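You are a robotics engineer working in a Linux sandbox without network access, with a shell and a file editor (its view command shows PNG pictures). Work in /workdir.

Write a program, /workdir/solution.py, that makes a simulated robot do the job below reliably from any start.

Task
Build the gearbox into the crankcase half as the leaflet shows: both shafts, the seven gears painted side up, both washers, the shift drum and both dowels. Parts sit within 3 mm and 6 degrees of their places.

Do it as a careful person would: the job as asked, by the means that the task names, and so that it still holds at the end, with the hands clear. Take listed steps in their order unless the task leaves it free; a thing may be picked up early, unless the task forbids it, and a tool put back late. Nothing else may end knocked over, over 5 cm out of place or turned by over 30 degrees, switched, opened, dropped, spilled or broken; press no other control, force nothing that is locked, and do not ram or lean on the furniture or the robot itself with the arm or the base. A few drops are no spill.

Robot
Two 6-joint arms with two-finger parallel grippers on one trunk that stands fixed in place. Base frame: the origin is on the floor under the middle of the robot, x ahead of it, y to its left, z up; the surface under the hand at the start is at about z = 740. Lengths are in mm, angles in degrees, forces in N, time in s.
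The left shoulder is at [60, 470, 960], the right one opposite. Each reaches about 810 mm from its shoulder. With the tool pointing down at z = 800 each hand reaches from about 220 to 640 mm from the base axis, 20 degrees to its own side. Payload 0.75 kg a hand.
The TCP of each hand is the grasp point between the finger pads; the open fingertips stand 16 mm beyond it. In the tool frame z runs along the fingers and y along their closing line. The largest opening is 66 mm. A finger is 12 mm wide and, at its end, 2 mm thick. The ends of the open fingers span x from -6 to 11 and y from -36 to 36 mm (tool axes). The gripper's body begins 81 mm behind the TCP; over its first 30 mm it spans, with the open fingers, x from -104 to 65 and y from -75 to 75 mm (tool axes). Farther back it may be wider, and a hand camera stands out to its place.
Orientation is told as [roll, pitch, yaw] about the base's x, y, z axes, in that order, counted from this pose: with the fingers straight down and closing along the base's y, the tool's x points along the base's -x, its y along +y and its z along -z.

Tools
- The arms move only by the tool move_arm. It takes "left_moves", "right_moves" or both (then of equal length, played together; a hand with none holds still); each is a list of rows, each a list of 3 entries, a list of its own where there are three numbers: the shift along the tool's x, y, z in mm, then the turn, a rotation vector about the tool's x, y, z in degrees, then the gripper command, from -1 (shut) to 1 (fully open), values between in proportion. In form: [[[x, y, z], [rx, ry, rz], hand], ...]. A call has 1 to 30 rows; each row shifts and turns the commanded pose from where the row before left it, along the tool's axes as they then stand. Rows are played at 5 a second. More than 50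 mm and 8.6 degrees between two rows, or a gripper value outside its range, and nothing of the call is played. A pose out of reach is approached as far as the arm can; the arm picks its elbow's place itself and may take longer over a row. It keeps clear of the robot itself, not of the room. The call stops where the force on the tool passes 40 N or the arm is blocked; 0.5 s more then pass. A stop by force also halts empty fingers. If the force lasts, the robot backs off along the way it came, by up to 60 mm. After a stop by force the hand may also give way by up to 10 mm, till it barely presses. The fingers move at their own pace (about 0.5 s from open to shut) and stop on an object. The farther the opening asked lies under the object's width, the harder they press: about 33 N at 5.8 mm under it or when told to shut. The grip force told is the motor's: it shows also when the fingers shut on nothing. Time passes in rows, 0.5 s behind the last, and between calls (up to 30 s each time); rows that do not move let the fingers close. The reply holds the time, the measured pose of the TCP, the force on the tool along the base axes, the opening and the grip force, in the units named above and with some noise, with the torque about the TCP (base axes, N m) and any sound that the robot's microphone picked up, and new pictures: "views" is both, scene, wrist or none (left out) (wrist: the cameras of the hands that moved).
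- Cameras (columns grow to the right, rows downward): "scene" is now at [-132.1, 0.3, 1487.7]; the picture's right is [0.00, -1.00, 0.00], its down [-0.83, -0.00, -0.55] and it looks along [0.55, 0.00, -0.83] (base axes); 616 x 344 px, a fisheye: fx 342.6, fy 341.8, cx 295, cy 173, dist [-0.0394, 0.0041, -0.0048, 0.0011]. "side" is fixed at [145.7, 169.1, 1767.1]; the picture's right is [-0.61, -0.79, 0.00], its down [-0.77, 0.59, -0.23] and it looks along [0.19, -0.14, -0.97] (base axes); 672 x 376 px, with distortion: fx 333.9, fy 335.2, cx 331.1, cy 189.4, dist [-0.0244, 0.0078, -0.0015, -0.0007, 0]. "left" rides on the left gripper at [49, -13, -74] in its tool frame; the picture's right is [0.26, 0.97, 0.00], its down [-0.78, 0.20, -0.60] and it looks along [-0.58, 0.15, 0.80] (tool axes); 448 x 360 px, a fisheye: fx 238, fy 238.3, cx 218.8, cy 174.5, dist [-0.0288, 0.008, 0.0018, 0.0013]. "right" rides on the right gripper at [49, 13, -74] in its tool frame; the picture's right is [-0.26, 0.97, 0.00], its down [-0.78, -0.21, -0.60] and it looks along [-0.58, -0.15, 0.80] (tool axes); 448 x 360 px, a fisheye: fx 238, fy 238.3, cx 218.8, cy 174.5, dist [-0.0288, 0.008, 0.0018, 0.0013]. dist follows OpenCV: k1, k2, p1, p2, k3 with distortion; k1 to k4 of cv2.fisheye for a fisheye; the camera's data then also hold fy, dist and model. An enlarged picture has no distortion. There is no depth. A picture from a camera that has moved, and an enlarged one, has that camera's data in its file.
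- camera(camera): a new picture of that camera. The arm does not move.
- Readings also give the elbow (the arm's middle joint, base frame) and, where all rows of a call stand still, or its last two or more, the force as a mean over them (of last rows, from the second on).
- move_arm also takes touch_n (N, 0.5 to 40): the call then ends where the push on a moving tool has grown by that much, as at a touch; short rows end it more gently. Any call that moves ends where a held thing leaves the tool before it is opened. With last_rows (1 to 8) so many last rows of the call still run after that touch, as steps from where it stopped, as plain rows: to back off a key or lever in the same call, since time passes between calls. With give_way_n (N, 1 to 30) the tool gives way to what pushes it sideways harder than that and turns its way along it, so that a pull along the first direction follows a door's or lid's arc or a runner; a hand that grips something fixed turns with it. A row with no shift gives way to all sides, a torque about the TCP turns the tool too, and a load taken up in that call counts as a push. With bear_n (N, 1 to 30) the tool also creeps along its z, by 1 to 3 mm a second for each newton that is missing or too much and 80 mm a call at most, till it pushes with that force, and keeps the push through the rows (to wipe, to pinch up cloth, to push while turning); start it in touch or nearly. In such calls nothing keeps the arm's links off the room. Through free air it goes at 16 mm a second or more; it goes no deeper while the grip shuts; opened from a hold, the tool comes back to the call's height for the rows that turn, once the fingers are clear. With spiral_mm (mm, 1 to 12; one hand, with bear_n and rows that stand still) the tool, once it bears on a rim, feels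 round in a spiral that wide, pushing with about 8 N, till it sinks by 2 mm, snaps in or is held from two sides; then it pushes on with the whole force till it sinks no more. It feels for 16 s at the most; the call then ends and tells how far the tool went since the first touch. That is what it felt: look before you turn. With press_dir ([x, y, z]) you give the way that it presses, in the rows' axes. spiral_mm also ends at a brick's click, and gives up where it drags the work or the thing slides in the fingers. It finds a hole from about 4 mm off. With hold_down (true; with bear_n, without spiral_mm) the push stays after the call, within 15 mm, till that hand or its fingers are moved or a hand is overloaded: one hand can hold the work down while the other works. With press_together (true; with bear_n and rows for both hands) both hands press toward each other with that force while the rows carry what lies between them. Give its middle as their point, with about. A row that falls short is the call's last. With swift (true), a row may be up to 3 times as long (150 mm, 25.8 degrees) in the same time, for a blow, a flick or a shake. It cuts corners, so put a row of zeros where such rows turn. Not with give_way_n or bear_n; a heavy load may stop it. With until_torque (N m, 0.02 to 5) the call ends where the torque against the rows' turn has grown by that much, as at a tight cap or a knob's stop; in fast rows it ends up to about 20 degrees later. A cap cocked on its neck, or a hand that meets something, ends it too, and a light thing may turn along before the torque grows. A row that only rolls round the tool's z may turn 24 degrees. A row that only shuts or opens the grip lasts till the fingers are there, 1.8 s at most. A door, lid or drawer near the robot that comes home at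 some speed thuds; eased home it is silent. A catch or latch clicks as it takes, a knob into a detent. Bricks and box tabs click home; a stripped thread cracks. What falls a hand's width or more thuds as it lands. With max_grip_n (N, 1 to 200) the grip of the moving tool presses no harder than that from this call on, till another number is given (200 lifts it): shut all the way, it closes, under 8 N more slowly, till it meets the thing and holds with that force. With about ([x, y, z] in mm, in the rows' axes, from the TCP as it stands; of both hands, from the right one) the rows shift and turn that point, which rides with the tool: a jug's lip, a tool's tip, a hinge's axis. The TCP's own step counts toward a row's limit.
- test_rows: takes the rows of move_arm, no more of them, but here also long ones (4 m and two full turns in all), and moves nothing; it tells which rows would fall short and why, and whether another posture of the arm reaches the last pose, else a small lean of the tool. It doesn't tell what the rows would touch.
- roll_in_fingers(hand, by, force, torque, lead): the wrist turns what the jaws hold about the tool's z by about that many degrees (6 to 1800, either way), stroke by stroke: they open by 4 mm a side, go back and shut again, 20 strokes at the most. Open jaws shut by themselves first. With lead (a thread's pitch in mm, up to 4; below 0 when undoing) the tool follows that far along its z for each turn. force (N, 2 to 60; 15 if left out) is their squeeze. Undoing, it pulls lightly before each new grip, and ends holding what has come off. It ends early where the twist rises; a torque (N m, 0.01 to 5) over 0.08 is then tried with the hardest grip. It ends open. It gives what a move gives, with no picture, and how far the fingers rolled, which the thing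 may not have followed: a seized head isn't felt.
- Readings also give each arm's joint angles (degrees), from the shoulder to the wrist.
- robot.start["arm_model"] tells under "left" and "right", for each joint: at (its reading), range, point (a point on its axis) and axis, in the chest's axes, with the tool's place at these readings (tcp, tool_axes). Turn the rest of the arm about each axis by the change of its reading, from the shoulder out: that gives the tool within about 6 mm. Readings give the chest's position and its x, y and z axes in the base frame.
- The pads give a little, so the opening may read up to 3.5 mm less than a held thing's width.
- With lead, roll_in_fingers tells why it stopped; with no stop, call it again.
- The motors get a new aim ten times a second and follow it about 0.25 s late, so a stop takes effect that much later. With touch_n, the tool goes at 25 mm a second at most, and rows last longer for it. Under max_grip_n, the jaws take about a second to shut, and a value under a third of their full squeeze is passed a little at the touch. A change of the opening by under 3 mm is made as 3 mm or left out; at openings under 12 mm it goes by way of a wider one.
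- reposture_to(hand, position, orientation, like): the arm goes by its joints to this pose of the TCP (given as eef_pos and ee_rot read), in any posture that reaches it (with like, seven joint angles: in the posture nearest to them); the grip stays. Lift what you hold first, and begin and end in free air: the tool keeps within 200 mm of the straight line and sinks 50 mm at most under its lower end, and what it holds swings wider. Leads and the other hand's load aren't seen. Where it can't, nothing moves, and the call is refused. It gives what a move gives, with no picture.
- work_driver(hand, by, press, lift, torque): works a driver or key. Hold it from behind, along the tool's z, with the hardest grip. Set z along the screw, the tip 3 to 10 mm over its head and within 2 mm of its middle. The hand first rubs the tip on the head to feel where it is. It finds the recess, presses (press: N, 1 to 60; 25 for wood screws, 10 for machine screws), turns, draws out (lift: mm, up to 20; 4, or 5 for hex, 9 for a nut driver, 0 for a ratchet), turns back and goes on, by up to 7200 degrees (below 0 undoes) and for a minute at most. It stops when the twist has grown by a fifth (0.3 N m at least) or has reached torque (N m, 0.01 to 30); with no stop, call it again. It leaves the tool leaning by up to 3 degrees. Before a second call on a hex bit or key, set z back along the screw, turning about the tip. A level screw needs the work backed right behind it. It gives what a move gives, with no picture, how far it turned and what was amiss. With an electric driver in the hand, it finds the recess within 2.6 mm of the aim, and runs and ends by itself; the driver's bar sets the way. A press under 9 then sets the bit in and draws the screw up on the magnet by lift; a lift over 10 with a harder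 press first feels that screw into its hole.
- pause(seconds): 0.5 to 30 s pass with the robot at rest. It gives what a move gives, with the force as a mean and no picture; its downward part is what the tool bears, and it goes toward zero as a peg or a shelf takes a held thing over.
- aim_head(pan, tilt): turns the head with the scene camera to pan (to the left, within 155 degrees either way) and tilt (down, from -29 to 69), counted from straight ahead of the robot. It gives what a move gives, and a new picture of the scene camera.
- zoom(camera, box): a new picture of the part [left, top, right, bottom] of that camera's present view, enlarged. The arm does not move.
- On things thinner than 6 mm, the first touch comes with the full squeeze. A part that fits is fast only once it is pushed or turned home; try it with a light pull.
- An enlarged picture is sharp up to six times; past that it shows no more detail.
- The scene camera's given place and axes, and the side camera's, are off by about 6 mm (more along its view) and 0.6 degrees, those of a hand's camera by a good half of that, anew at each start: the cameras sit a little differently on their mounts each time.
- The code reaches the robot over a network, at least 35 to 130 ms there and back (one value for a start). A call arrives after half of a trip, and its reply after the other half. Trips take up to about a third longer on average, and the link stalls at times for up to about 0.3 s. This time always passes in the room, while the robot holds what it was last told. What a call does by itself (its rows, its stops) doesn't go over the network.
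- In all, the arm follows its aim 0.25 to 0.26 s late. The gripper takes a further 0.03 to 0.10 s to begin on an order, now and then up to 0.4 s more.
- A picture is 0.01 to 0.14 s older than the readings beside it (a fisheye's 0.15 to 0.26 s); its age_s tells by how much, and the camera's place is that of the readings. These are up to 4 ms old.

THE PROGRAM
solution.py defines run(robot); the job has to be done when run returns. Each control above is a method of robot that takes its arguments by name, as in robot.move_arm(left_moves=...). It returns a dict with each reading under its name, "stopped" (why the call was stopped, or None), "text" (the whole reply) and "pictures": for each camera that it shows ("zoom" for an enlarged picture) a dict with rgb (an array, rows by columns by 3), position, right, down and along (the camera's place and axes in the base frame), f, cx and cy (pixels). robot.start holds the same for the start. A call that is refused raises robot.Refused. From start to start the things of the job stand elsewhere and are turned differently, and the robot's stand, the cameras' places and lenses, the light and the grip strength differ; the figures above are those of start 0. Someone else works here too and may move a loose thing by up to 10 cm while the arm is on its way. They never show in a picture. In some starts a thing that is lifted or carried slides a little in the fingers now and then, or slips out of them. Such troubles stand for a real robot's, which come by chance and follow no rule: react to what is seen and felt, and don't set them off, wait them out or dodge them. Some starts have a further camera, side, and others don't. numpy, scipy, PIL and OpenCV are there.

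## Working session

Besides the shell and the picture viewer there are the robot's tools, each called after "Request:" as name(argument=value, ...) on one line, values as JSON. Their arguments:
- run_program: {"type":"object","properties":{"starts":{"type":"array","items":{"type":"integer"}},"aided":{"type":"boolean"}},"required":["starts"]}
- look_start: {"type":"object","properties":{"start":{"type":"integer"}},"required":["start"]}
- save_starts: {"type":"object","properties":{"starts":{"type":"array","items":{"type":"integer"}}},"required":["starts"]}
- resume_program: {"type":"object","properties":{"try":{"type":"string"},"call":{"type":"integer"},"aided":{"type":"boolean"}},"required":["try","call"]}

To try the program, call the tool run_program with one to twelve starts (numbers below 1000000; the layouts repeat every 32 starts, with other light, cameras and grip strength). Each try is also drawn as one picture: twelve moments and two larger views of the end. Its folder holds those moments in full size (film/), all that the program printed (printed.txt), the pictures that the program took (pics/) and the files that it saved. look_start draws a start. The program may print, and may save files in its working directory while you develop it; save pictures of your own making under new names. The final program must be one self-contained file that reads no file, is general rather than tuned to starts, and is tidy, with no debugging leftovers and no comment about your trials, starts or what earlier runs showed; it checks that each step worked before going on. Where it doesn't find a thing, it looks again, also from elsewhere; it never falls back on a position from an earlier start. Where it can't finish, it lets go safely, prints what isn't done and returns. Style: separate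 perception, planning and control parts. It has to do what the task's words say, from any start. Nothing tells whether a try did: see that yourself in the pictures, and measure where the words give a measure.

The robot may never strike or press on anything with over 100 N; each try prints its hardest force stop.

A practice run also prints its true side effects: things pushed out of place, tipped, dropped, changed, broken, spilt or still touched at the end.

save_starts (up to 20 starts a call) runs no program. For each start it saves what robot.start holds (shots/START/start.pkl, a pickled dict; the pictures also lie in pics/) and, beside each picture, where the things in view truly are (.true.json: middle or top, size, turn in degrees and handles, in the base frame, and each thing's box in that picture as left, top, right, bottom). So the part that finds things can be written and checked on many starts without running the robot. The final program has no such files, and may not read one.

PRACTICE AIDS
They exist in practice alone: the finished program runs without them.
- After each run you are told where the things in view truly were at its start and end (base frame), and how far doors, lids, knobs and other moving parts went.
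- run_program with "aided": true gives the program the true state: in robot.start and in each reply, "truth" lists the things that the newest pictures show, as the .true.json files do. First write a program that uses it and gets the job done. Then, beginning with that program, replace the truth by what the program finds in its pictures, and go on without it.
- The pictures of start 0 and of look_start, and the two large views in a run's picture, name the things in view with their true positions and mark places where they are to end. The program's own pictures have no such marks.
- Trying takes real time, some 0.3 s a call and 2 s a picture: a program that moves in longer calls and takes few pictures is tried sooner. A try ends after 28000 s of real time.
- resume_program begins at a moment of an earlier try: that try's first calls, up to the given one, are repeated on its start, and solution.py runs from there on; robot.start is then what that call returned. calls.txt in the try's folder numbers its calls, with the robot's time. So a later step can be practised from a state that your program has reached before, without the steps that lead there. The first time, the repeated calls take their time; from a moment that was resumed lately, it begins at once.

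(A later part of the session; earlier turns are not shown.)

View /workdir/view/o0.png

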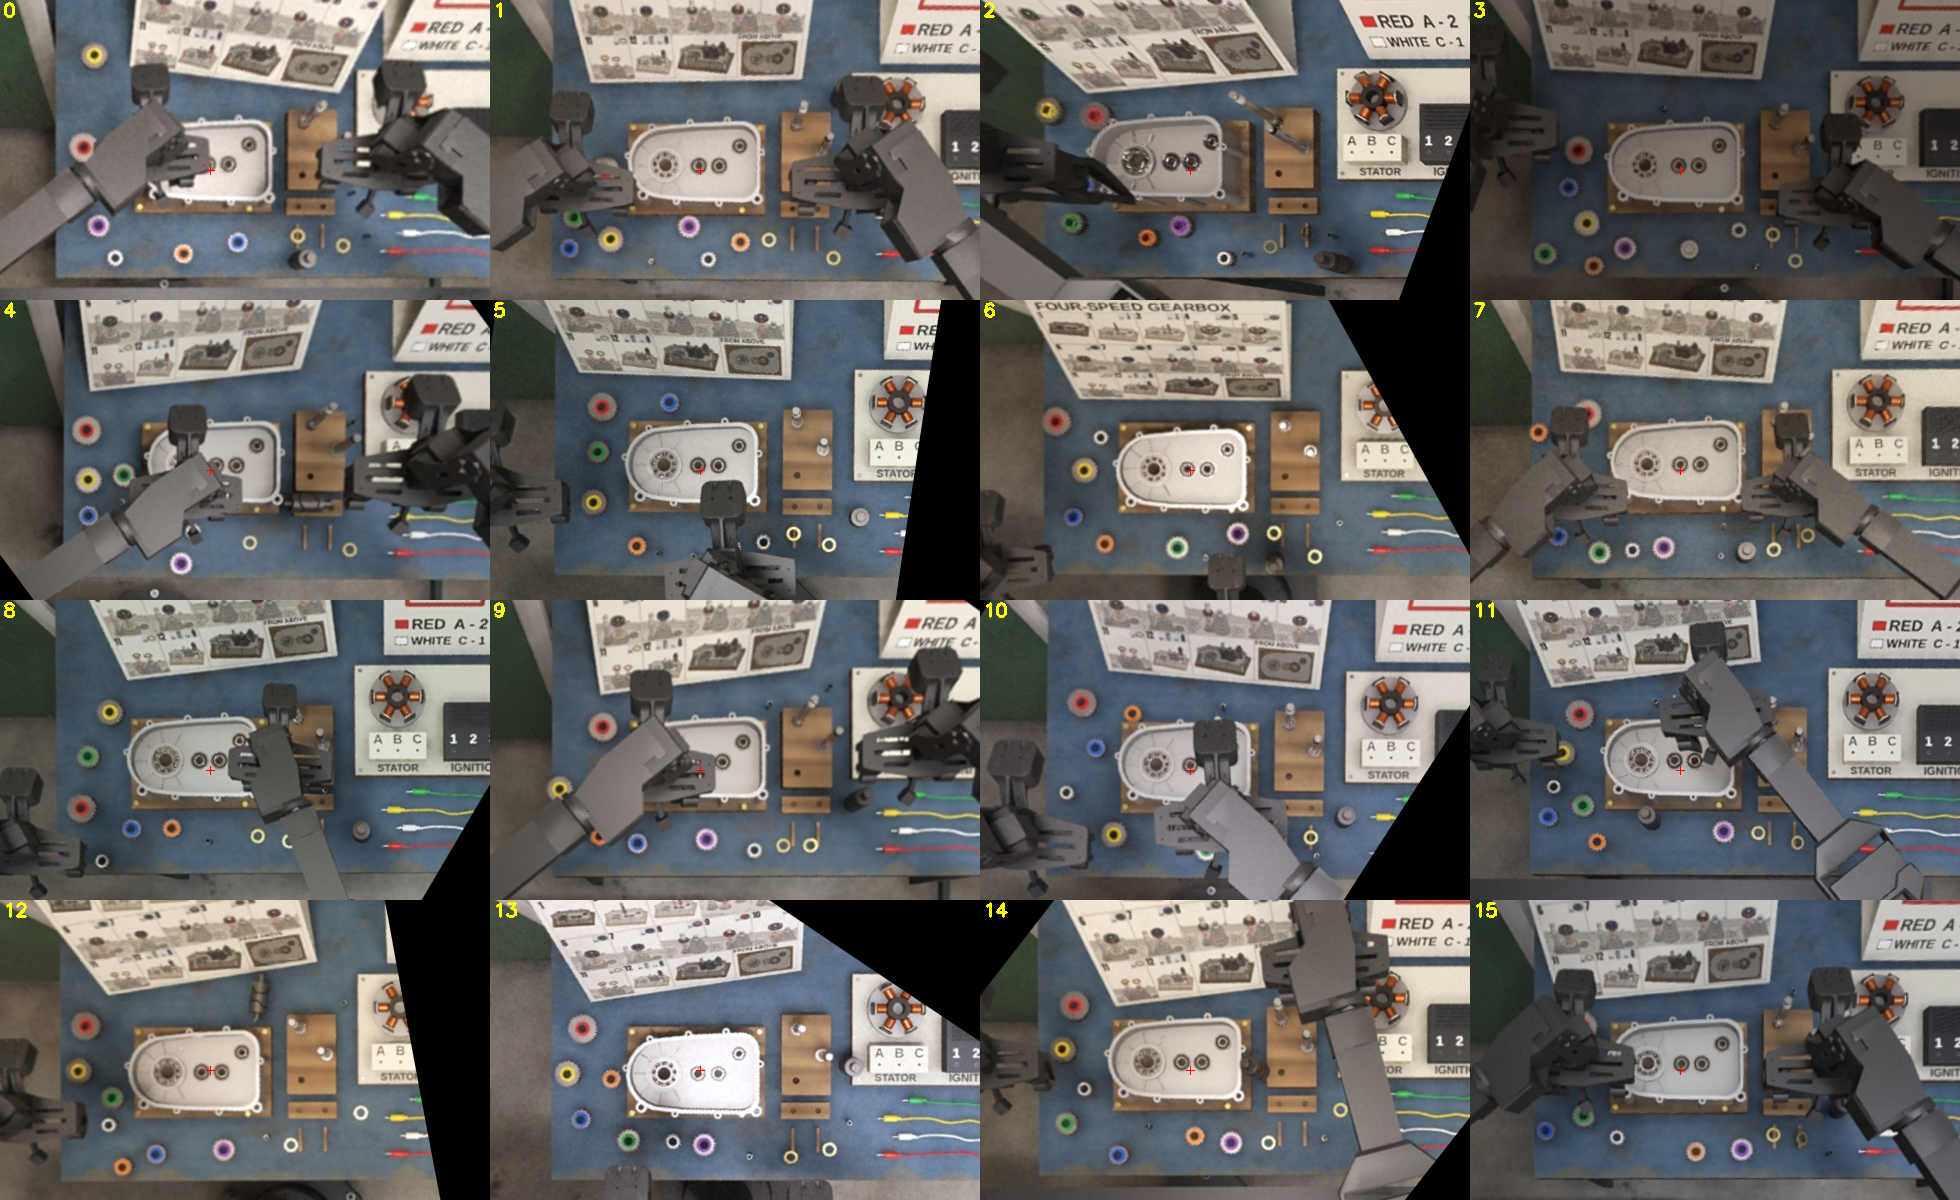

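View /workdir/view/o1.png

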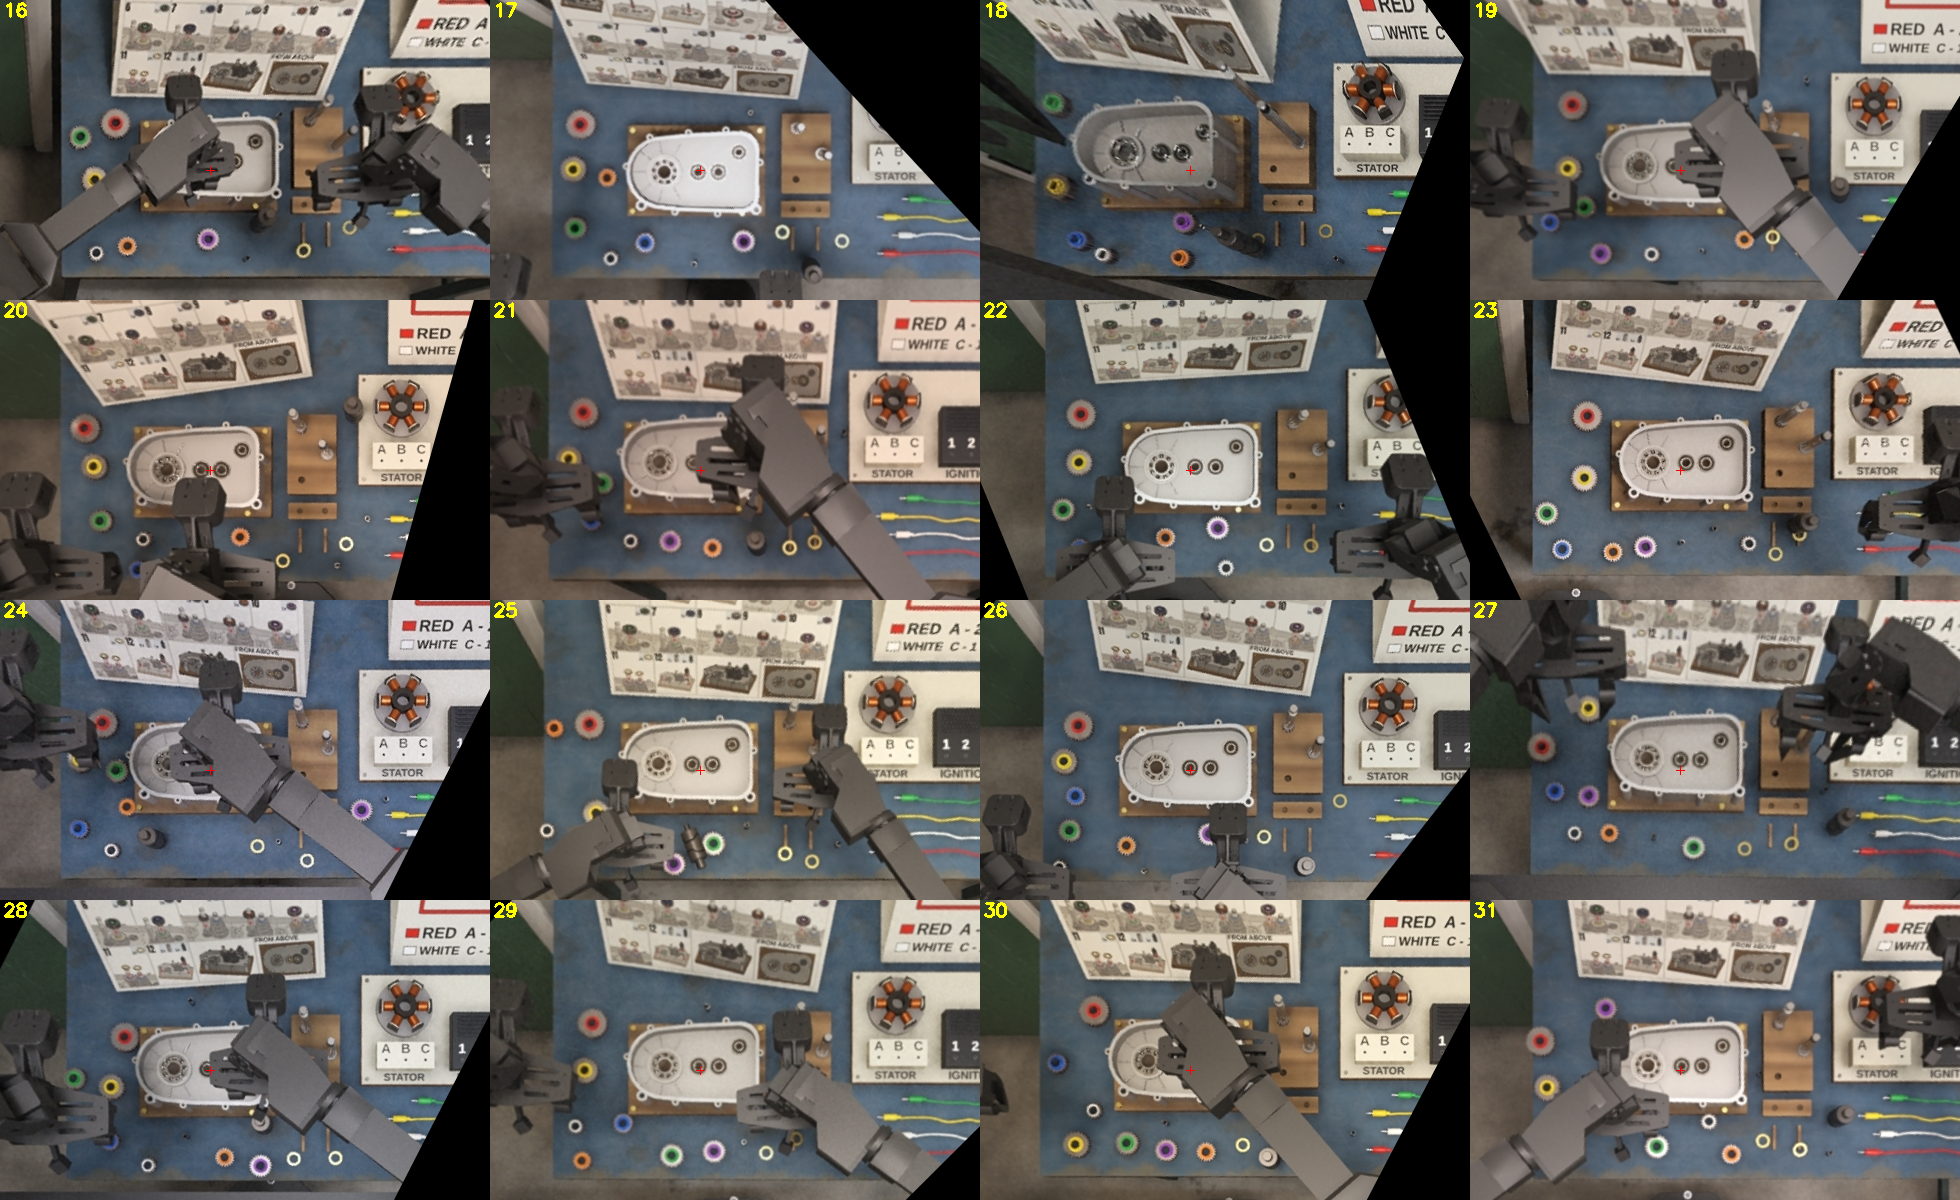

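```bash
mkdir -p /workdir/src && cd /workdir && cat > src/10_geometry.py <<'E'
# ======================================================================================
# Geometry
# ======================================================================================

UP = np.array([0.0, 0.0, 1.0])
RAD = np.pi / 180
norm = np.linalg.norm


def unit(v):
    return v / (norm(v, axis=-1, keepdims=True) + 1e-12)


def turn(vector):
    """Rotation matrix of a rotation vector in degrees."""
    return cv2.Rodrigues(np.asarray(vector, float) * RAD)[0]


def turn_vector(R):
    return Rotation.from_matrix(R).as_rotvec(degrees=True)


def about_y(angle):
    c, s = math.cos(angle * RAD), math.sin(angle * RAD)
    return np.array([[c, 0, s], [0, 1, 0], [-s, 0, c]])


def about_z(angle):
    c, s = math.cos(angle * RAD), math.sin(angle * RAD)
    return np.array([[c, -s, 0], [s, c, 0], [0, 0, 1]])


def angle_between(a, b):
    return math.atan2(norm(np.cross(a, b)), np.dot(a, b)) / RAD


def swing(a, b):
    """The smallest rotation that takes the direction a to the direction b."""
    return turn(unit(np.cross(a, b) + [1e-10, 0, 0]) * angle_between(a, b))


def circle(count):
    """Unit vectors all round the z axis."""
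    a = np.arange(count) * 2 * np.pi / count
    return np.column_stack([np.cos(a), np.sin(a), np.zeros(count)])


def grid(*axes):
    return np.stack(np.meshgrid(*axes, indexing="ij"), -1).reshape(-1, len(axes)).astype(float)


class Pose:
    """A place and an orientation. Small changes are 6-vectors in mm and degrees."""

    def __init__(self, p=(0, 0, 0), R=np.eye(3)):
        self.p, self.R = np.array(p, float), R

    def __matmul__(self, other):
        return Pose(self.p + self.R @ other.p, self.R @ other.R)

    @property
    def axis(self):
        return self.R[:, 2]

    def inverse(self):
        return Pose(-self.p @ self.R, self.R.T)

    def apply(self, points):
        return np.asarray(points, float) @ self.R.T + self.p

    def local(self, points):
        return (np.asarray(points, float) - self.p) @ self.R

    def along(self, distance):
        return self.p + self.axis * distance

    def shifted(self, shift):
        return Pose(self.p + shift, self.R)

    def raised(self, height):
        return Pose(self.p + UP * height, self.R)

    def nudged(self, change):
        return Pose(self.p + change[:3], turn(change[3:]) @ self.R)

    def change_to(self, other):
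        return np.concatenate([other.p - self.p, turn_vector(other.R @ self.R.T)])

    def towards(self, other, share):
        return self.nudged(self.change_to(other) * share)


FINGERS_DOWN = np.diag([-1.0, 1.0, -1.0])
SIDES = {"left": 1, "right": -1}
SHOULDER = np.array([60.0, 470.0, 960.0])
UPPER_ARM = np.array([59.55, 0.0, 300.0])
FOREARM = 300.0
WRIST_TO_TCP = 199.7
JOINT_LOW = np.array([-120.0, -60.0, 21.0, -150.0, 14.0, -168.0])
JOINT_HIGH = np.array([150.0, 66.0, 160.0, 150.0, 121.0, 168.0])


def shoulder(hand):
    return SHOULDER * [1, SIDES[hand], 1]


def forward(hand, q):
    """The tool's pose at these joint angles, with each joint's axis and pivot (base frame)."""
    s = SIDES[hand]
    waist = about_z(-s * q[0])
    upper = waist @ about_y(q[1])
    fore = upper @ about_y(q[2])
    rolled = fore @ about_z(-s * q[3])
    bent = rolled @ about_y(q[4])
    root = shoulder(hand)
    elbow = root + upper @ UPPER_ARM
    wrist = elbow + fore[:, 2] * FOREARM
    tool = Pose(wrist + bent[:, 2] * WRIST_TO_TCP, bent @ about_z(-s * q[5]))
    axes = [-s * UP, waist[:, 1], waist[:, 1], -s * fore[:, 2], rolled[:, 1], -s * bent[:, 2]]
    return tool, np.array(axes), np.array([root, root, elbow, elbow, wrist, wrist])


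def inverse(hand, tool):
    """Joint angles (elbow up) for a tool pose in the base frame; None if it is too far."""
    s = SIDES[hand]
    x, y, z = tool.along(-WRIST_TO_TCP) - shoulder(hand)
    reach, upper = math.hypot(x, y), math.hypot(UPPER_ARM[0], UPPER_ARM[2])
    cosine = (reach**2 + z**2 - upper**2 - FOREARM**2) / (2 * upper * FOREARM)
    if abs(cosine) > 1:
        return None
    bend = math.acos(cosine)
    rise = math.atan2(reach, z) - math.atan2(FOREARM * math.sin(bend), upper + FOREARM * cosine)
    crank, azimuth = math.atan2(UPPER_ARM[0], UPPER_ARM[2]), math.atan2(y, x)
    M = (about_z(azimuth / RAD) @ about_y((rise + bend) / RAD)).T @ tool.R
    return np.degrees([-s * azimuth, rise - crank, bend + crank, -s * math.atan2(M[1, 2], M[0, 2]),
                       math.acos(max(-1, min(1, M[2, 2]))), -s * math.atan2(M[2, 1], -M[2, 0])])


def within_limits(q, margin=0.0):
    return q is not None and bool(((q > JOINT_LOW + margin) & (q < JOINT_HIGH - margin)).all())


def tool_turn(heading, tilt):
    """Fingers down, hand camera behind them as seen along the heading, then tilted forward.

    The closing line of the fingers stays level."""
    return about_z(heading) @ about_y(-tilt) @ FINGERS_DOWN


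E
cat > src/00_head.py <<'E'
"""Builds the gearbox into the crankcase half, in the order of the leaflet.

The file has six parts: geometry, models, perception, planning, control and the job itself.
Lengths are in mm and angles in degrees. Unless a name says otherwise, places are given in the
bench frame: its origin lies under the main shaft's bearing, z is the height above the floor,
and the countershaft's bearing lies towards -y.
"""
import math
from dataclasses import dataclass

import cv2
import numpy as np
from scipy.ndimage import gaussian_filter1d
from scipy.spatial import ConvexHull
from scipy.spatial.transform import Rotation

E
python3 - <<'E'
import pickle
s=pickle.load(open('/workdir/shots/5/start.pkl','rb'))
for k,v in s.items():
    if k=='pictures':
        for n,p in v.items(): print(n,{a:b for a,b in p.items() if a!='rgb'})
    elif k not in('arm_model','text'): print(k,v)
L=pickle.load(open('/workdir/runs/005_start0/log.pkl','rb'))
for i in (1,3,4,9,10):
    n,k,r=L[i]; print(n,{a:b for a,b in k.items() if 'moves' not in a}); print({a:b for a,b in r.items() if a not in('pictures','truth')})
    for n,p in r['pictures'].items(): print(n,p['rgb'].shape,{a:b for a,b in p.items() if a!='rgb'})
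E
```

```text
stopped None
time_s 0.0
left_eef_pos [369.5, 197.2, 1039.1]
left_ee_rot [0.5, 0.5, -0.1]
left_wrist_force [-0.3, 0.0, 0.0]
left_torque [0.02, 0.02, 0.01]
left_width 65.9
left_grip_force 0.1
left_joint angles [41.4, 10.9, 0.0, 80.0, 0.0, 89.8, 41.3]
left_elbow [146.2, 394.0, 1243.1]
right_eef_pos [275.2, -92.1, 1072.9]
right_ee_rot [-0.7, 0.3, 0.1]
right_wrist_force [-0.2, -0.5, -0.1]
right_torque [0.05, 0.0, -0.01]
right_width 65.9
right_grip_force 0.1
right_joint angles [60.3, 16.1, 0.0, 66.1, 0.0, 98.6, 60.2]
right_elbow [128.9, -347.9, 1231.9]
chest position [-0.1, 0.1, 960.0]
chest axes [[1.0, 0.0, 0.0], [0.0, 1.0, 0.0], [0.0, 0.0, 1.0]]
head pan, tilt [0.1, 38.4]
scene {'position': array([-1.1630e+02,  1.0000e-01,  1.5149e+03]), 'right': array([ 0.0013, -1.    ,  0.    ]), 'down': array([-0.6218, -0.0008, -0.7832]), 'along': array([ 0.7832,  0.001 , -0.6218]), 'f': 342.6, 'cx': 295.0, 'cy': 173.0, 'fy': 341.8, 'dist': array([-0.0394,  0.0041, -0.0048,  0.0011]), 'model': 'fisheye', 'age_s': 0.229}
right {'position': array([ 227.4,  -79.9, 1146.5]), 'right': array([ 0.2562,  0.9666, -0.0124]), 'down': array([ 0.7797, -0.199 ,  0.5937]), 'along': array([ 0.5714, -0.1618, -0.8046]), 'f': 238.0, 'cx': 218.8, 'cy': 174.5, 'fy': 238.3, 'dist': array([-0.0288,  0.008 ,  0.0018,  0.0013]), 'model': 'fisheye', 'age_s': 0.161}
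left {'position': array([ 320.2,  183.2, 1114.4]), 'right': array([-0.2541,  0.9672,  0.0107]), 'down': array([0.7816, 0.1987, 0.5914]), 'along': array([ 0.5698,  0.1586, -0.8064]), 'f': 238.0, 'cx': 218.8, 'cy': 174.5, 'fy': 238.3, 'dist': array([-0.0288,  0.008 ,  0.0018,  0.0013]), 'model': 'fisheye', 'age_s': 0.198}
side {'position': array([ 328.2, -186.8, 1750.4]), 'right': array([ 0.9894, -0.145 ,  0.    ]), 'down': array([-0.142 , -0.9687, -0.2038]), 'along': array([ 0.0296,  0.2017, -0.979 ]), 'f': 457.4, 'cx': 331.1, 'cy': 189.4, 'fy': 459.2, 'dist': array([-0.0244,  0.0078, -0.0015, -0.0007,  0.    ]), 'model': 'radial', 'age_s': 0.095}
move_arm {}
{'stopped': None, 'text': "time_s: 2.4\nleft_eef_pos: [251.7, 417.9, 1000.7]\nleft_ee_rot: [-0.8, 0.4, -14.9]\nleft_wrist_force: [6.0, -1.9, 3.1]\nleft_torque: [0.03, 0.19, 0.01]\nleft_width: 66.0\nleft_grip_force: 0.0\nleft_joint angles: [14.4, -29.4, 0.0, 129.1, 0.8, 80.8, -0.7]\nleft_elbow: [-32.1, 493.9, 1251.0]\nright_eef_pos: [314.6, -162.9, 1059.6]\nright_ee_rot: [-0.4, 0.4, 0.0]\nright_wrist_force: [2.5, 2.7, 3.6]\nright_torque: [-0.11, 0.16, 0.0]\nright_width: 66.0\nright_grip_force: 0.1\nright_joint angles: [50.3, 8.1, 0.0, 79.9, 0.1, 92.6, 50.2]\nright_elbow: [124.0, -392.1, 1249.0]\nleft joints allow a turn about the tool's z of: [170.0, -170.0]\nchest position: [-0.1, 0.1, 960.0]\nchest axes: [[1.0, 0.0, 0.0], [0.0, 1.0, 0.0], [0.0, 0.0, 1.0]]\nhead pan, tilt: [0.2, 56.3]", 'time_s': 2.4, 'left_eef_pos': [251.7, 417.9, 1000.7], 'left_ee_rot': [-0.8, 0.4, -14.9], 'left_wrist_force': [6.0, -1.9, 3.1], 'left_torque': [0.03, 0.19, 0.01], 'left_width': 66.0, 'left_grip_force': 0.0, 'left_joint angles': [14.4, -29.4, 0.0, 129.1, 0.8, 80.8, -0.7], 'left_elbow': [-32.1, 493.9, 1251.0], 'right_eef_pos': [314.6, -162.9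, 1059.6], 'right_ee_rot': [-0.4, 0.4, 0.0], 'right_wrist_force': [2.5, 2.7, 3.6], 'right_torque': [-0.11, 0.16, 0.0], 'right_width': 66.0, 'right_grip_force': 0.1, 'right_joint angles': [50.3, 8.1, 0.0, 79.9, 0.1, 92.6, 50.2], 'right_elbow': [124.0, -392.1, 1249.0], "left joints allow a turn about the tool's z of": [170.0, -170.0], 'chest position': [-0.1, 0.1, 960.0], 'chest axes': [[1.0, 0.0, 0.0], [0.0, 1.0, 0.0], [0.0, 0.0, 1.0]], 'head pan, tilt': [0.2, 56.3]}
aim_head {'pan': 0, 'tilt': 55}
{'stopped': None, 'text': 'time_s: 5.5\nleft_eef_pos: [250.4, 418.8, 999.5]\nleft_ee_rot: [-0.8, 0.4, -15.0]\nleft_wrist_force: [6.3, -1.7, 1.5]\nleft_torque: [0.01, 0.17, 0.01]\nleft_width: 66.0\nleft_grip_force: 0.1\nleft_joint angles: [14.2, -29.7, 0.0, 129.5, 0.8, 80.7, -0.9]\nleft_elbow: [-33.9, 493.9, 1250.0]\nright_eef_pos: [250.8, -419.7, 999.1]\nright_ee_rot: [0.5, 0.1, 14.6]\nright_wrist_force: [5.8, 1.1, 2.9]\nright_torque: [-0.06, 0.2, -0.01]\nright_width: 66.0\nright_grip_force: 0.0\nright_joint angles: [14.2, -29.8, 0.0, 129.6, 0.5, 80.4, -0.5]\nright_elbow: [-35.0, -493.9, 1250.1]\nchest position: [-0.1, 0.1, 960.0]\nchest axes: [[1.0, 0.0, 0.0], [0.0, 1.0, 0.0], [0.0, 0.0, 1.0]]\nhead pan, tilt: [0.0, 55.1]', 'time_s': 5.5, 'left_eef_pos': [250.4, 418.8, 999.5], 'left_ee_rot': [-0.8, 0.4, -15.0], 'left_wrist_force': [6.3, -1.7, 1.5], 'left_torque': [0.01, 0.17, 0.01], 'left_width': 66.0, 'left_grip_force': 0.1, 'left_joint angles': [14.2, -29.7, 0.0, 129.5, 0.8, 80.7, -0.9], 'left_elbow': [-33.9, 493.9, 1250.0], 'right_eef_pos': [250.8, -419.7, 999.1], 'right_ee_rot': [0.5, 0.1, 14.6], 'right_wrist_force': [5.8, 1.1, 2.9], 'right_torque': [-0.06, 0.2, -0.01], 'right_width': 66.0, 'right_grip_force': 0.0, 'right_joint angles': [14.2, -29.8, 0.0, 129.6, 0.5, 80.4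, -0.5], 'right_elbow': [-35.0, -493.9, 1250.1], 'chest position': [-0.1, 0.1, 960.0], 'chest axes': [[1.0, 0.0, 0.0], [0.0, 1.0, 0.0], [0.0, 0.0, 1.0]], 'head pan, tilt': [0.0, 55.1]}
scene (344, 616, 3) {'position': array([-1.3070e+02,  1.0000e-01,  1.4893e+03]), 'right': array([ 1.e-04, -1.e+00,  0.e+00]), 'down': array([-8.199e-01, -1.000e-04, -5.725e-01]), 'along': array([ 5.725e-01,  1.000e-04, -8.199e-01]), 'f': 342.6, 'cx': 295.0, 'cy': 173.0, 'fy': 341.8, 'dist': array([-0.0394,  0.0041, -0.0048,  0.0011]), 'model': 'fisheye', 'age_s': 0.195}
zoom {'camera': 'scene', 'box': [240, 115, 365, 195]}
{'stopped': None, 'text': '4.81 times; it has an f, cx and cy of its own', '4.81 times; it has an f, cx and cy of its own': ''}
zoom (616, 616, 3) {'position': array([-1.3070e+02,  1.0000e-01,  1.4893e+03]), 'right': array([ 1.e-04, -1.e+00,  0.e+00]), 'down': array([-8.199e-01, -1.000e-04, -5.725e-01]), 'along': array([ 5.725e-01,  1.000e-04, -8.199e-01]), 'f': 1647.3, 'cx': 269.9, 'cy': 397.3, 'age_s': 0.175}
zoom {'camera': 'right', 'box': [58, 0, 188, 118]}
{'stopped': None, 'text': '1.97 times; it has an f, cx and cy of its own', '1.97 times; it has an f, cx and cy of its own': ''}
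zoom (448, 448, 3) {'position': array([ 479.3, -112.7, 1003.4]), 'right': array([-0.458 , -0.8828, -0.1044]), 'down': array([-0.7351,  0.3101,  0.6029]), 'along': array([-0.4998,  0.3529, -0.7909]), 'f': 468.0, 'cx': 510.0, 'cy': 557.3, 'age_s': 0.245}
zoom {'camera': 'right', 'box': [58, 108, 188, 238]}
{'stopped': None, 'text': '2.63 times; it has an f, cx and cy of its own', '2.63 times; it has an f, cx and cy of its own': ''}
zoom (448, 448, 3) {'position': array([ 479.3, -112.7, 1003.4]), 'right': array([-0.458 , -0.8828, -0.1045]), 'down': array([-0.7351,  0.3101,  0.6029]), 'along': array([-0.4998,  0.3529, -0.7909]), 'f': 626.7, 'cx': 529.3, 'cy': 229.0, 'age_s': 0.248}
```

```bash
cd /workdir && cat > src/20_models.py <<'E'
# ======================================================================================
# Models: the crankcase, the bench round it, the parts and the gripper
# ======================================================================================

BRIGHTER = np.ones(3) / math.sqrt(3)
ANY_CONTRAST = np.zeros(3)


class Edges:
    """Points on the edges of a thing. The colour changes by `contrast` towards `across`."""

    def __init__(self, points, tangents, across, contrast):
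        self.points, self.tangents, self.across = points, tangents, across
        self.contrast = np.broadcast_to(contrast, points.shape)

    def __len__(self):
        return len(self.points)

    def __getitem__(self, keep):
        return Edges(self.points[keep], self.tangents[keep], self.across[keep], self.contrast[keep])

    def placed(self, pose):
        return Edges(pose.apply(self.points), self.tangents @ pose.R.T, self.across @ pose.R.T,
                     self.contrast)

    @staticmethod
    def join(pieces):
        return Edges(*(np.vstack([getattr(piece, name) for piece in pieces])
                       for name in ("points", "tangents", "across", "contrast")))

    @staticmethod
    def ring(centre, radius, contrast, count):
        """A level circle whose outside differs from its inside by `contrast`."""
        out = circle(count)
        return Edges(np.array(centre) + out * radius, np.cross(UP, out), out, contrast)

    @staticmethod
    def line(start, end, across, contrast, count):
        share = (np.arange(count)[:, None] + 0.5) / count
        ones = np.ones((count, 1))
        return Edges(start + (end - start) * share, unit(end - start) * ones, across * ones, contrast)


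MAT_Z, BOARD_Z, BEARING_Z, RIM_Z, RACK_Z = 740.0, 759.0, 781.7, 802.2, 760.2
MAIN_BEARING, COUNTER_BEARING, DRUM_BEARING = (0.0, 0.0), (0.0, -38.8), (38.04, -78.05)
BIG_BEARING = (0.04, 64.13)
DOWEL_BOSSES = [(-61.16, 104.1), (-68.2, -111.11)]
LUGS = [(12.02, 132.38), (66.14, 88.16), (75.22, 16.02), (80.03, -54.04), (19.96, -118.19),
        (-73.24, 41.05), (-76.18, -39.0)]
RIM_WIDTH = 6.51
RIM = np.array([
    (14.9, 124.0), (19.4, 122.5), (31.6, 117.0), (42.9, 108.1), (53.9, 93.7), (59.8, 78.8),
    (62.2, 59.6), (67.6, 7.0), (71.3, -76.3), (71.1, -85.5), (66.7, -94.5), (63.1, -99.4),
    (56.0, -106.5), (47.0, -109.1), (38.5, -109.9), (-40.9, -109.7), (-48.3, -108.9),
    (-54.1, -105.7), (-59.3, -101.6), (-63.3, -96.1), (-67.3, -89.1), (-67.4, -81.5),
    (-65.5, 25.0), (-61.8, 61.9), (-59.4, 79.7), (-53.5, 93.6), (-43.4, 107.5), (-30.9, 117.4),
    (-17.5, 123.1), (-13.1, 124.2), (1.4, 125.9)])


def case_edges():
    """The edges of the crankcase by which a camera finds its own place."""
    pieces = []
    for centre, outer, inner in [(MAIN_BEARING, 15.43, 10.29), (COUNTER_BEARING, 15.43, 10.29),
                                 (DRUM_BEARING, 13.93, 8.71)]:
        pieces += [Edges.ring((*centre, BEARING_Z), outer, BRIGHTER, 24),
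                   Edges.ring((*centre, BEARING_Z), inner, -BRIGHTER, 16)]
    pieces.append(Edges.ring((*BIG_BEARING, 784.9), 12.67, BRIGHTER, 16))
    for centres, z, outer, inner in [(LUGS, 802.04, 6.34, 2.69), (DOWEL_BOSSES, 801.7, 10.04, 5.32)]:
        for centre in centres:
            ring = Edges.ring((*centre, z), outer, -BRIGHTER, 20)
            depth = [cv2.pointPolygonTest(RIM.astype(np.float32), tuple(p[:2]), True) for p in ring.points]
            pieces += [ring[np.array(depth) < -RIM_WIDTH - 1], Edges.ring((*centre, z), inner, BRIGHTER, 10)]
    eyes = np.array(LUGS + DOWEL_BOSSES)
    corners = np.column_stack([RIM, np.full(len(RIM), RIM_Z)])
    for start, end in zip(corners, np.roll(corners, -1, 0)):
        out, count = np.cross(UP, unit(end - start)), max(1, round(norm(end - start) / 6))
        for line in (Edges.line(start, end, out, BRIGHTER, count),
                     Edges.line(start + out * RIM_WIDTH, end + out * RIM_WIDTH, out, -BRIGHTER, count)):
            pieces.append(line[norm(line.points[:, None, :2] - eyes, axis=2).min(1) > 11])
    return Edges.join(pieces)


CASE_EDGES = case_edges()
CASE_MIDDLE = np.array([0.0, 5.0, 795.0])


E
cat > src/30_perception.py <<'E'
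# ======================================================================================
# Perception
# ======================================================================================

def sample(image, pixels):
    """The image's values at these (column, row) places, interpolated."""
    flat = pixels.reshape(-1, 2).astype(np.float32)
    padded = np.vstack([flat, np.zeros((-len(flat) % 1024, 2), np.float32)]).reshape(-1, 1024, 2)
    values = cv2.remap(image, padded, None, cv2.INTER_LINEAR, borderMode=cv2.BORDER_CONSTANT)
    return values.reshape((-1,) + image.shape[2:])[:len(flat)].reshape(pixels.shape[:-1] + image.shape[2:])


def stated_pose(picture):
    """The camera's pose in the base frame, as the robot states it."""
    u, _, vt = np.linalg.svd(np.column_stack([picture["right"], picture["down"], picture["along"]]))
    return Pose(picture["position"], u @ vt)


class View:
    """A picture, plain (fisheye) or enlarged (no distortion), and the pose it was taken from."""

    def __init__(self, picture, pose, blockers=()):
        self.rgb = picture["rgb"].astype(np.float32)
        self.rgb *= 170 / max(np.percentile(self.rgb[::4, ::4].mean(2), 97), 90)
        self.pose = pose
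        self.blockers = list(blockers)
        self.focal = np.array([picture["f"], picture.get("fy", picture["f"])])
        self.centre = np.array([picture["cx"], picture["cy"]])
        self.fisheye = picture["dist"] if picture.get("model") == "fisheye" else None
        self.size = np.array(self.rgb.shape[1::-1])
        self.slopes = {}

    def stretch(self, angle):
        return np.polyval([*self.fisheye[::-1], 1], angle * angle)

    def pixels(self, local):
        """Where points in the camera's own frame appear."""
        if self.fisheye is None:
            return local[..., :2] / np.maximum(local[..., 2:], 1e-3) * self.focal + self.centre
        off_axis = np.hypot(local[..., 0], local[..., 1]) + 1e-9
        angle = np.arctan2(off_axis, local[..., 2])
        return local[..., :2] * (angle * self.stretch(angle) / off_axis)[..., None] * self.focal + self.centre

    def project(self, points):
        return self.pixels(self.pose.local(points))

    def rays(self, pixels):
        flat = (np.asarray(pixels, float) - self.centre) / self.focal
        if self.fisheye is None:
            return unit(np.concatenate([flat, np.ones_like(flat[..., :1])], -1)) @ self.pose.R.T
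        angle = bent = norm(flat, axis=-1, keepdims=True)
        for _ in range(8):
            angle = bent / self.stretch(angle)
        return np.concatenate([unit(flat) * np.sin(angle), np.cos(angle)], -1) @ self.pose.R.T

    def on_level(self, pixels, z):
        rays = self.rays(pixels)
        return self.pose.p + rays * ((z - self.pose.p[2]) / rays[..., 2])[..., None]

    def framed(self, points, border=4):
        local = self.pose.local(points)
        pixels = self.pixels(local)
        inside = ((pixels > border) & (pixels < self.size - 1 - border)).all(-1)
        return inside & (local[..., 2] > 0.55 * norm(local, axis=-1))

    def sees(self, points):
        seen = self.framed(points)
        for blocker in self.blockers:
            seen[seen] = ~blocker.hides(points[seen], self.pose.p)
        return seen

    def scale(self, point):
        """Pixels a millimetre at this point."""
        return self.focal[0] / norm(point - self.pose.p)

    def normals(self, edges):
        """Where the edge points appear, and the direction across each edge in the picture."""
        pixels = self.project(edges.points)
        tangent = self.project(edges.points + edges.tangents * 0.1) - pixels
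        across = self.project(edges.points + edges.across * 0.1) - pixels
        normal = unit(tangent[:, ::-1] * [-1, 1])
        return pixels, normal * np.where((normal * across).sum(1) < 0, -1, 1)[:, None]

    def edge_offsets(self, pixels, normal, contrast, reach):
        """How far along its normal each edge lies from where it is expected, and whether it shows."""
        steps = np.arange(-reach - 1.5, reach + 1.6, 0.5)
        line = pixels[:, None] + normal[:, None] * steps[:, None]
        sideways = (normal[:, ::-1] * [-1, 1])[:, None]
        colours = sum(sample(self.rgb, line + sideways * k) for k in (-1, 0, 1)) / 3
        slope = gaussian_filter1d(colours, 1.3, axis=1, order=1) * 2 / math.sqrt(3)
        strength = np.where(contrast.any(1)[:, None], (slope * contrast[:, None]).sum(2), norm(slope, axis=2))
        inner = strength[:, 1:-1]
        peaks = (inner > strength[:, :-2]) & (inner >= strength[:, 2:])
        merit = np.where(peaks, np.minimum(inner, 20) * np.exp(-0.7 * (steps[1:-1] / reach) ** 2), 0)
        best, rows = merit.argmax(1) + 1, np.arange(len(pixels))
        before, top, after = (strength[rows, best + k] for k in (-1, 0, 1))
        offsets = steps[best] + 0.25 * (before - after) / np.minimum(before - 2 * top + after, -1e-6)
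        return offsets, (merit.max(1) > 0) & (top > 3.5) & (np.abs(offsets) <= reach)

    def agreement(self, pixels, normal, contrast, blur):
        """From 0 to 1, how well the picture shows edges with these normals at these places."""
        if blur not in self.slopes:
            smooth = cv2.GaussianBlur(self.rgb, (0, 0), blur)
            slopes = [cv2.Sobel(smooth, cv2.CV_32F, dx, 1 - dx) for dx in (1, 0)]
            total = np.sqrt(sum(s * s for s in slopes).sum(2, keepdims=True)) + 90 / blur
            self.slopes[blur] = [s / total for s in slopes]
        slope = sum(sample(s, pixels) * normal[..., k:k + 1] for k, s in enumerate(self.slopes[blur]))
        signed = np.maximum((slope * contrast).sum(-1), 0)
        return np.where(contrast.any(-1), signed, norm(slope, axis=-1)) ** 2


@dataclass
class Fit:
    """A pose that was fitted to pictures, and how many of the expected edge points agree."""
    pose: Pose
    information: np.ndarray
    matched: int
    expected: int

    @property
    def share(self):
        return self.matched / (self.expected + 8)


def stiffness(*spreads):
    return np.diag(1 / np.square(np.array(spreads, float)))


def align(views, outline, guess, prior, reaches):
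    """Moves a thing from the guessed pose till its edges meet those in the pictures.

    outline(view, pose) gives the thing's edges that the view can see. prior is the information
    matrix of the guess, and reaches are the search widths of the rounds, in pixels."""
    pose, information, matched, expected = guess, np.zeros((6, 6)), 0, 0
    for reach in reaches:
        rows, misses, expected = [np.zeros((0, 6))], [np.zeros(0)], 0
        for view in views:
            edges = outline(view, pose)
            if len(edges) < 3:
                continue
            coarseness = np.clip(view.scale(pose.p if norm(pose.p - view.pose.p) > 1 else CASE_MIDDLE) / 2.5, 1, 2)
            pixels, normal = view.normals(edges)
            offsets, found = view.edge_offsets(pixels, normal, edges.contrast, reach * coarseness)
            gain = np.column_stack([((view.project(edges.points + step) - pixels) * normal).sum(1) / 0.05
                                    for step in np.eye(3) * 0.05])
            rows.append(np.hstack([gain, np.cross(edges.points - pose.p, gain) * RAD])[found] / coarseness)
            misses.append(offsets[found] / coarseness)
            expected += len(edges)
        rows, misses = np.vstack(rows), np.concatenate(misses)
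        change, pull = np.zeros(6), prior @ pose.change_to(guess)
        for width in (0.8, 0.6, 0.4, 0.4, 0.4):
            weights = 2.5 / (1 + ((misses - rows @ change) / (reach * width)) ** 2) ** 2
            information = rows.T @ (rows * weights[:, None])
            change = np.linalg.solve(information + prior, rows.T @ (weights * misses) + pull)
        pose = pose.nudged(change)
        matched = int((np.abs(misses - rows @ change) < 0.8).sum())
    return Fit(pose, information, matched, expected)


def distinct_best(scores, places, spacing, count):
    """Indices of the best scores whose places lie at least `spacing` apart."""
    chosen, scores = [], np.array(scores, float)
    while len(chosen) < count and np.isfinite(scores.max()):
        chosen.append(scores.argmax())
        scores[norm(places - places[chosen[-1]], axis=1) < spacing] = -np.inf
    return chosen


def locate_camera(views, prior, reaches=(5, 3, 2, 2)):
    """The true pose of the camera that took these views, from the crankcase's edges in them."""
    camera = views[0].pose
    edges = Edges.join([CASE_EDGES])
    seen = {id(view): edges[view.sees(edges.points)].placed(Pose(-camera.p)) for view in views}
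    fit = align(views, lambda view, pose: seen[id(view)].placed(pose), Pose(camera.p), prior, reaches)
    fit.pose = Pose(camera.p) @ fit.pose.inverse() @ camera
    return fit


def search_camera(view, prior):
    """Like locate_camera, for a camera that may be turned by several degrees."""
    camera = view.pose
    edges = CASE_EDGES[view.sees(CASE_EDGES.points)][::2]
    if len(edges) < 20:
        return Fit(camera, np.zeros((6, 6)), 0, 0)
    turns = grid(np.arange(-8, 8.1, 0.8), np.arange(-8, 8.1, 0.8), np.arange(-8, 8.1, 2))
    matrices = Rotation.from_rotvec(turns, degrees=True).as_matrix()
    pixels = view.pixels(camera.local(edges.points) @ matrices)
    scores = view.agreement(pixels, view.normals(edges)[1], edges.contrast, 1.5).sum(1)
    fits = []
    for k in distinct_best(scores, turns[:, :2], 1.5, 4):
        view.pose = Pose(camera.p, camera.R @ matrices[k])
        for reaches in ((8, 6, 4), (4, 3, 2, 2)):
            fit = locate_camera([view], prior, reaches)
            view.pose = fit.pose
        fits.append(fit)
    view.pose = camera
    return max(fits, key=lambda fit: fit.matched)


def find_case(view):
    """The bench frame in the base frame, from a view whose pose is given in the base frame."""
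    step, camera = 2.5, view.pose
    xs, ys = np.arange(150, 900, step), np.arange(-600, 600, step)
    pixels = view.project(grid(xs, ys, [RIM_Z])).reshape(len(xs), len(ys), 2)
    plan = cv2.GaussianBlur(sample(view.rgb.mean(2), pixels), (0, 0), 1.2)
    slopes = np.stack([cv2.Sobel(plan, cv2.CV_32F, k, 1 - k) for k in (0, 1)])
    slopes /= norm(slopes, axis=0) + 40
    rim = CASE_EDGES[CASE_EDGES.points[:, 2] > RIM_Z - 1]
    scores, places = [], []
    for yaw in range(0, 360, 4):
        edges = rim.placed(Pose(R=about_z(yaw)))
        kernels = np.zeros((2, 121, 121), np.float32)
        i, j = np.round(edges.points[:, :2] / step).astype(int).T + 60
        kernels[:, i, j] = (edges.across[:, :2] * np.sign(edges.contrast[:, :1])).T
        score = sum(cv2.filter2D(s, -1, k, borderType=cv2.BORDER_CONSTANT) for s, k in zip(slopes, kernels))
        i, j = np.unravel_index(score.argmax(), score.shape)
        scores.append(score[i, j])
        places.append((xs[i], ys[j], yaw))
    fits = []
    for k in distinct_best(scores, np.array(places), 6, 6):
        guess = Pose((*places[k][:2], 0), about_z(places[k][2]))
        fits.append(align([view], lambda v, pose: CASE_EDGES.placed(pose), guess,
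                          stiffness(30, 30, 0.01, 0.001, 0.001, 5), (4, 3, 2, 1.5, 1.5)))
    return max(fits, key=lambda fit: fit.matched)


class ArmModel:
    """Where an arm's tool and camera truly are for given joint readings.

    It learns 17 numbers from pictures of the crankcase: the joints' offsets, the place and lean
    of the arm's foot, and the camera's seat on the gripper."""
    PRIOR = stiffness(*[2.5] * 6, 15, 15, 4, 0.3, 0.3, 4, 4, 4, 0.4, 0.4, 0.4)
    SCATTER = np.array([0.35, 0.35, 0.35, 0.08, 0.08, 0.08])

    def __init__(self, hand, base, mount):
        self.hand, self.stated_mount = hand, mount
        self.stated_foot = base @ Pose(shoulder(hand))
        self.sightings = []
        self.covariance = np.linalg.inv(self.PRIOR)
        self.adopt(np.zeros(17))

    def adopt(self, numbers):
        self.numbers, self.offsets = numbers, numbers[:6]
        self.foot = self.stated_foot.nudged(np.append(numbers[6:11], 0))
        self.base = self.foot @ Pose(-shoulder(self.hand))
        self.mount = self.stated_mount.nudged(numbers[11:])

    def tool(self, q):
        return self.base @ forward(self.hand, q + self.offsets)[0]

    def camera(self, q):
        return self.tool(q) @ self.mount

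    def joints(self, tool):
        q = inverse(self.hand, self.base.inverse() @ tool)
        return None if q is None else q - self.offsets

    def jacobian(self, q, point):
        """How a point that rides with the tool moves and turns for a degree of each joint."""
        _, axes, pivots = forward(self.hand, q + self.offsets)
        axes = axes @ self.base.R.T
        return np.hstack([np.cross(axes, point - self.base.apply(pivots)) * RAD, axes]).T

    def sensitivity(self, q):
        tool = self.tool(q)
        eye = tool.apply(self.mount.p)
        level = np.eye(3)[:2]
        lean = np.hstack([np.cross(level, eye - self.foot.p) * RAD, level]).T
        return np.hstack([self.jacobian(q, eye), np.eye(6)[:, :3], lean, np.kron(np.eye(2), tool.R)])

    def doubt(self, q):
        """Covariance of the camera's predicted pose."""
        H = self.sensitivity(q)
        return H @ self.covariance @ H.T + np.diag(self.SCATTER**2) * 4

    def learn(self, q, fit):
        """Takes in a sighting. Those from postures near the newest one count most."""
        self.sightings.append((q, fit))
        weights = []
        for q_then, seen in self.sightings:
            scatter = np.diag((self.SCATTER * min(1, 0.2 + np.abs(q_then - q).max() / 12)) ** 2)
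            weights.append(np.linalg.solve(np.eye(6) + seen.information @ scatter, seen.information))
        for _ in range(3 if len(self.sightings) < 12 else 1):
            normal, pull = self.PRIOR.copy(), -self.PRIOR @ self.numbers
            for (q_then, seen), weight in zip(self.sightings, weights):
                H, miss = self.sensitivity(q_then), self.camera(q_then).change_to(seen.pose)
                if len(self.sightings) >= 12 and q_then is not q:
                    weight = weight / (1 + miss @ weight @ miss / 60)
                normal += H.T @ weight @ H
                pull += H.T @ weight @ miss
            self.covariance = np.linalg.inv(normal)
            self.adopt(self.numbers + self.covariance @ pull)


E
cat > dev/t10.py <<'E'
import sys,time,json,glob,pickle
src=''.join(open(f).read() for f in sorted(glob.glob('src/[0-3]*.py')))
exec(src)
np.set_printoptions(linewidth=200,suppress=True,precision=2)
for i in range(32):
    s=pickle.load(open(f'shots/{i}/start.pkl','rb'))
    T={}
    for f in glob.glob(f'shots/{i}/pics/*.true.json'):
        for t in json.load(open(f))['things']: T[t['name']]=t['centre']
    p=s['pictures']['scene']; v=View(p,stated_pose(p)); t=time.time(); f=find_case(v)
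    print(i,f.pose.p[:2]-(np.array(T['main shaft'][:2])+[-85,189]),turn_vector(f.pose.R)[2].round(1),f.matched,f.expected,round(time.time()-t,1),s['head pan, tilt'])
E
python3 dev/t10.py
```

```text
0 [-7.83  2.94] -0.7 247 508 1.5 [0.2, 56.3]
1 [-8.28 -0.12] -0.5 394 508 1.5 [15.1, 58.4]
2 [-13.07 -12.87] 0.6 399 508 1.2 [-11.2, 37.3]
3 [0.91 5.33] -0.1 409 508 1.3 [38.9, 64.0]
4 [6.54 6.18] 0.2 391 508 1.3 [4.3, 39.9]
5 [10.6  -1.05] -0.2 349 508 1.2 [0.1, 38.4]
6 [5.21 8.1 ] 0.9 382 508 1.9 [3.8, 37.5]
7 [5.7  7.25] 0.1 408 508 1.7 [-6.1, 62.4]
8 [-3.24  0.19] -0.5 372 508 1.4 [5.5, 49.8]
9 [-0.53 -3.84] -0.3 384 508 1.5 [-22.6, 41.5]
10 [1.88 5.69] 0.0 361 508 1.6 [-17.6, 40.6]
11 [3.11 2.15] 0.1 401 508 1.8 [-4.5, 35.5]
12 [ 4.95 -6.29] 0.1 413 508 1.7 [-23.5, 68.8]
13 [-2.2   2.25] -0.0 378 508 1.4 [16.9, 59.7]
14 [ 0.69 -1.85] -0.3 359 508 1.4 [2.9, 68.8]
15 [9.34 3.48] 0.5 377 508 1.6 [-38.5, 68.4]
16 [-1.38 -3.99] -0.0 347 508 1.8 [-0.6, 68.8]
17 [13.23  4.4 ] -0.0 342 508 1.6 [-7.9, 68.8]
18 [2.95 1.71] -0.3 419 508 1.3 [-32.3, 67.8]
19 [-0.67  3.62] -0.3 404 508 1.2 [12.8, 61.1]
20 [ 5.48 -9.82] 1.0 350 508 1.2 [13.2, 53.3]
21 [-0.66 10.09] 1.0 309 508 1.5 [18.3, 68.8]
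22 [0.91 1.68] -0.5 343 508 1.7 [13.1, 48.8]
23 [ 7.55 -6.13] 0.5 325 508 1.4 [-33.2, 49.9]
24 [-14.11   7.28] -0.3 362 508 1.5 [0.4, 51.7]
25 [-4.4  -6.21] 0.6 357 508 1.5 [20.1, 56.4]
26 [-5.73  2.27] -0.0 303 508 1.6 [-2.5, 32.5]
27 [-0.4   6.29] -0.5 439 508 1.5 [8.1, 38.2]
28 [-14.99   7.22] 0.8 403 508 1.5 [-1.0, 47.0]
29 [-8.32  5.91] -0.3 352 508 1.6 [3.6, 60.5]
30 [-0.61  3.55] 0.5 361 508 1.7 [15.3, 58.5]
31 [0.09 2.75] 0.0 386 508 1.6 [-26.5, 56.9]
```

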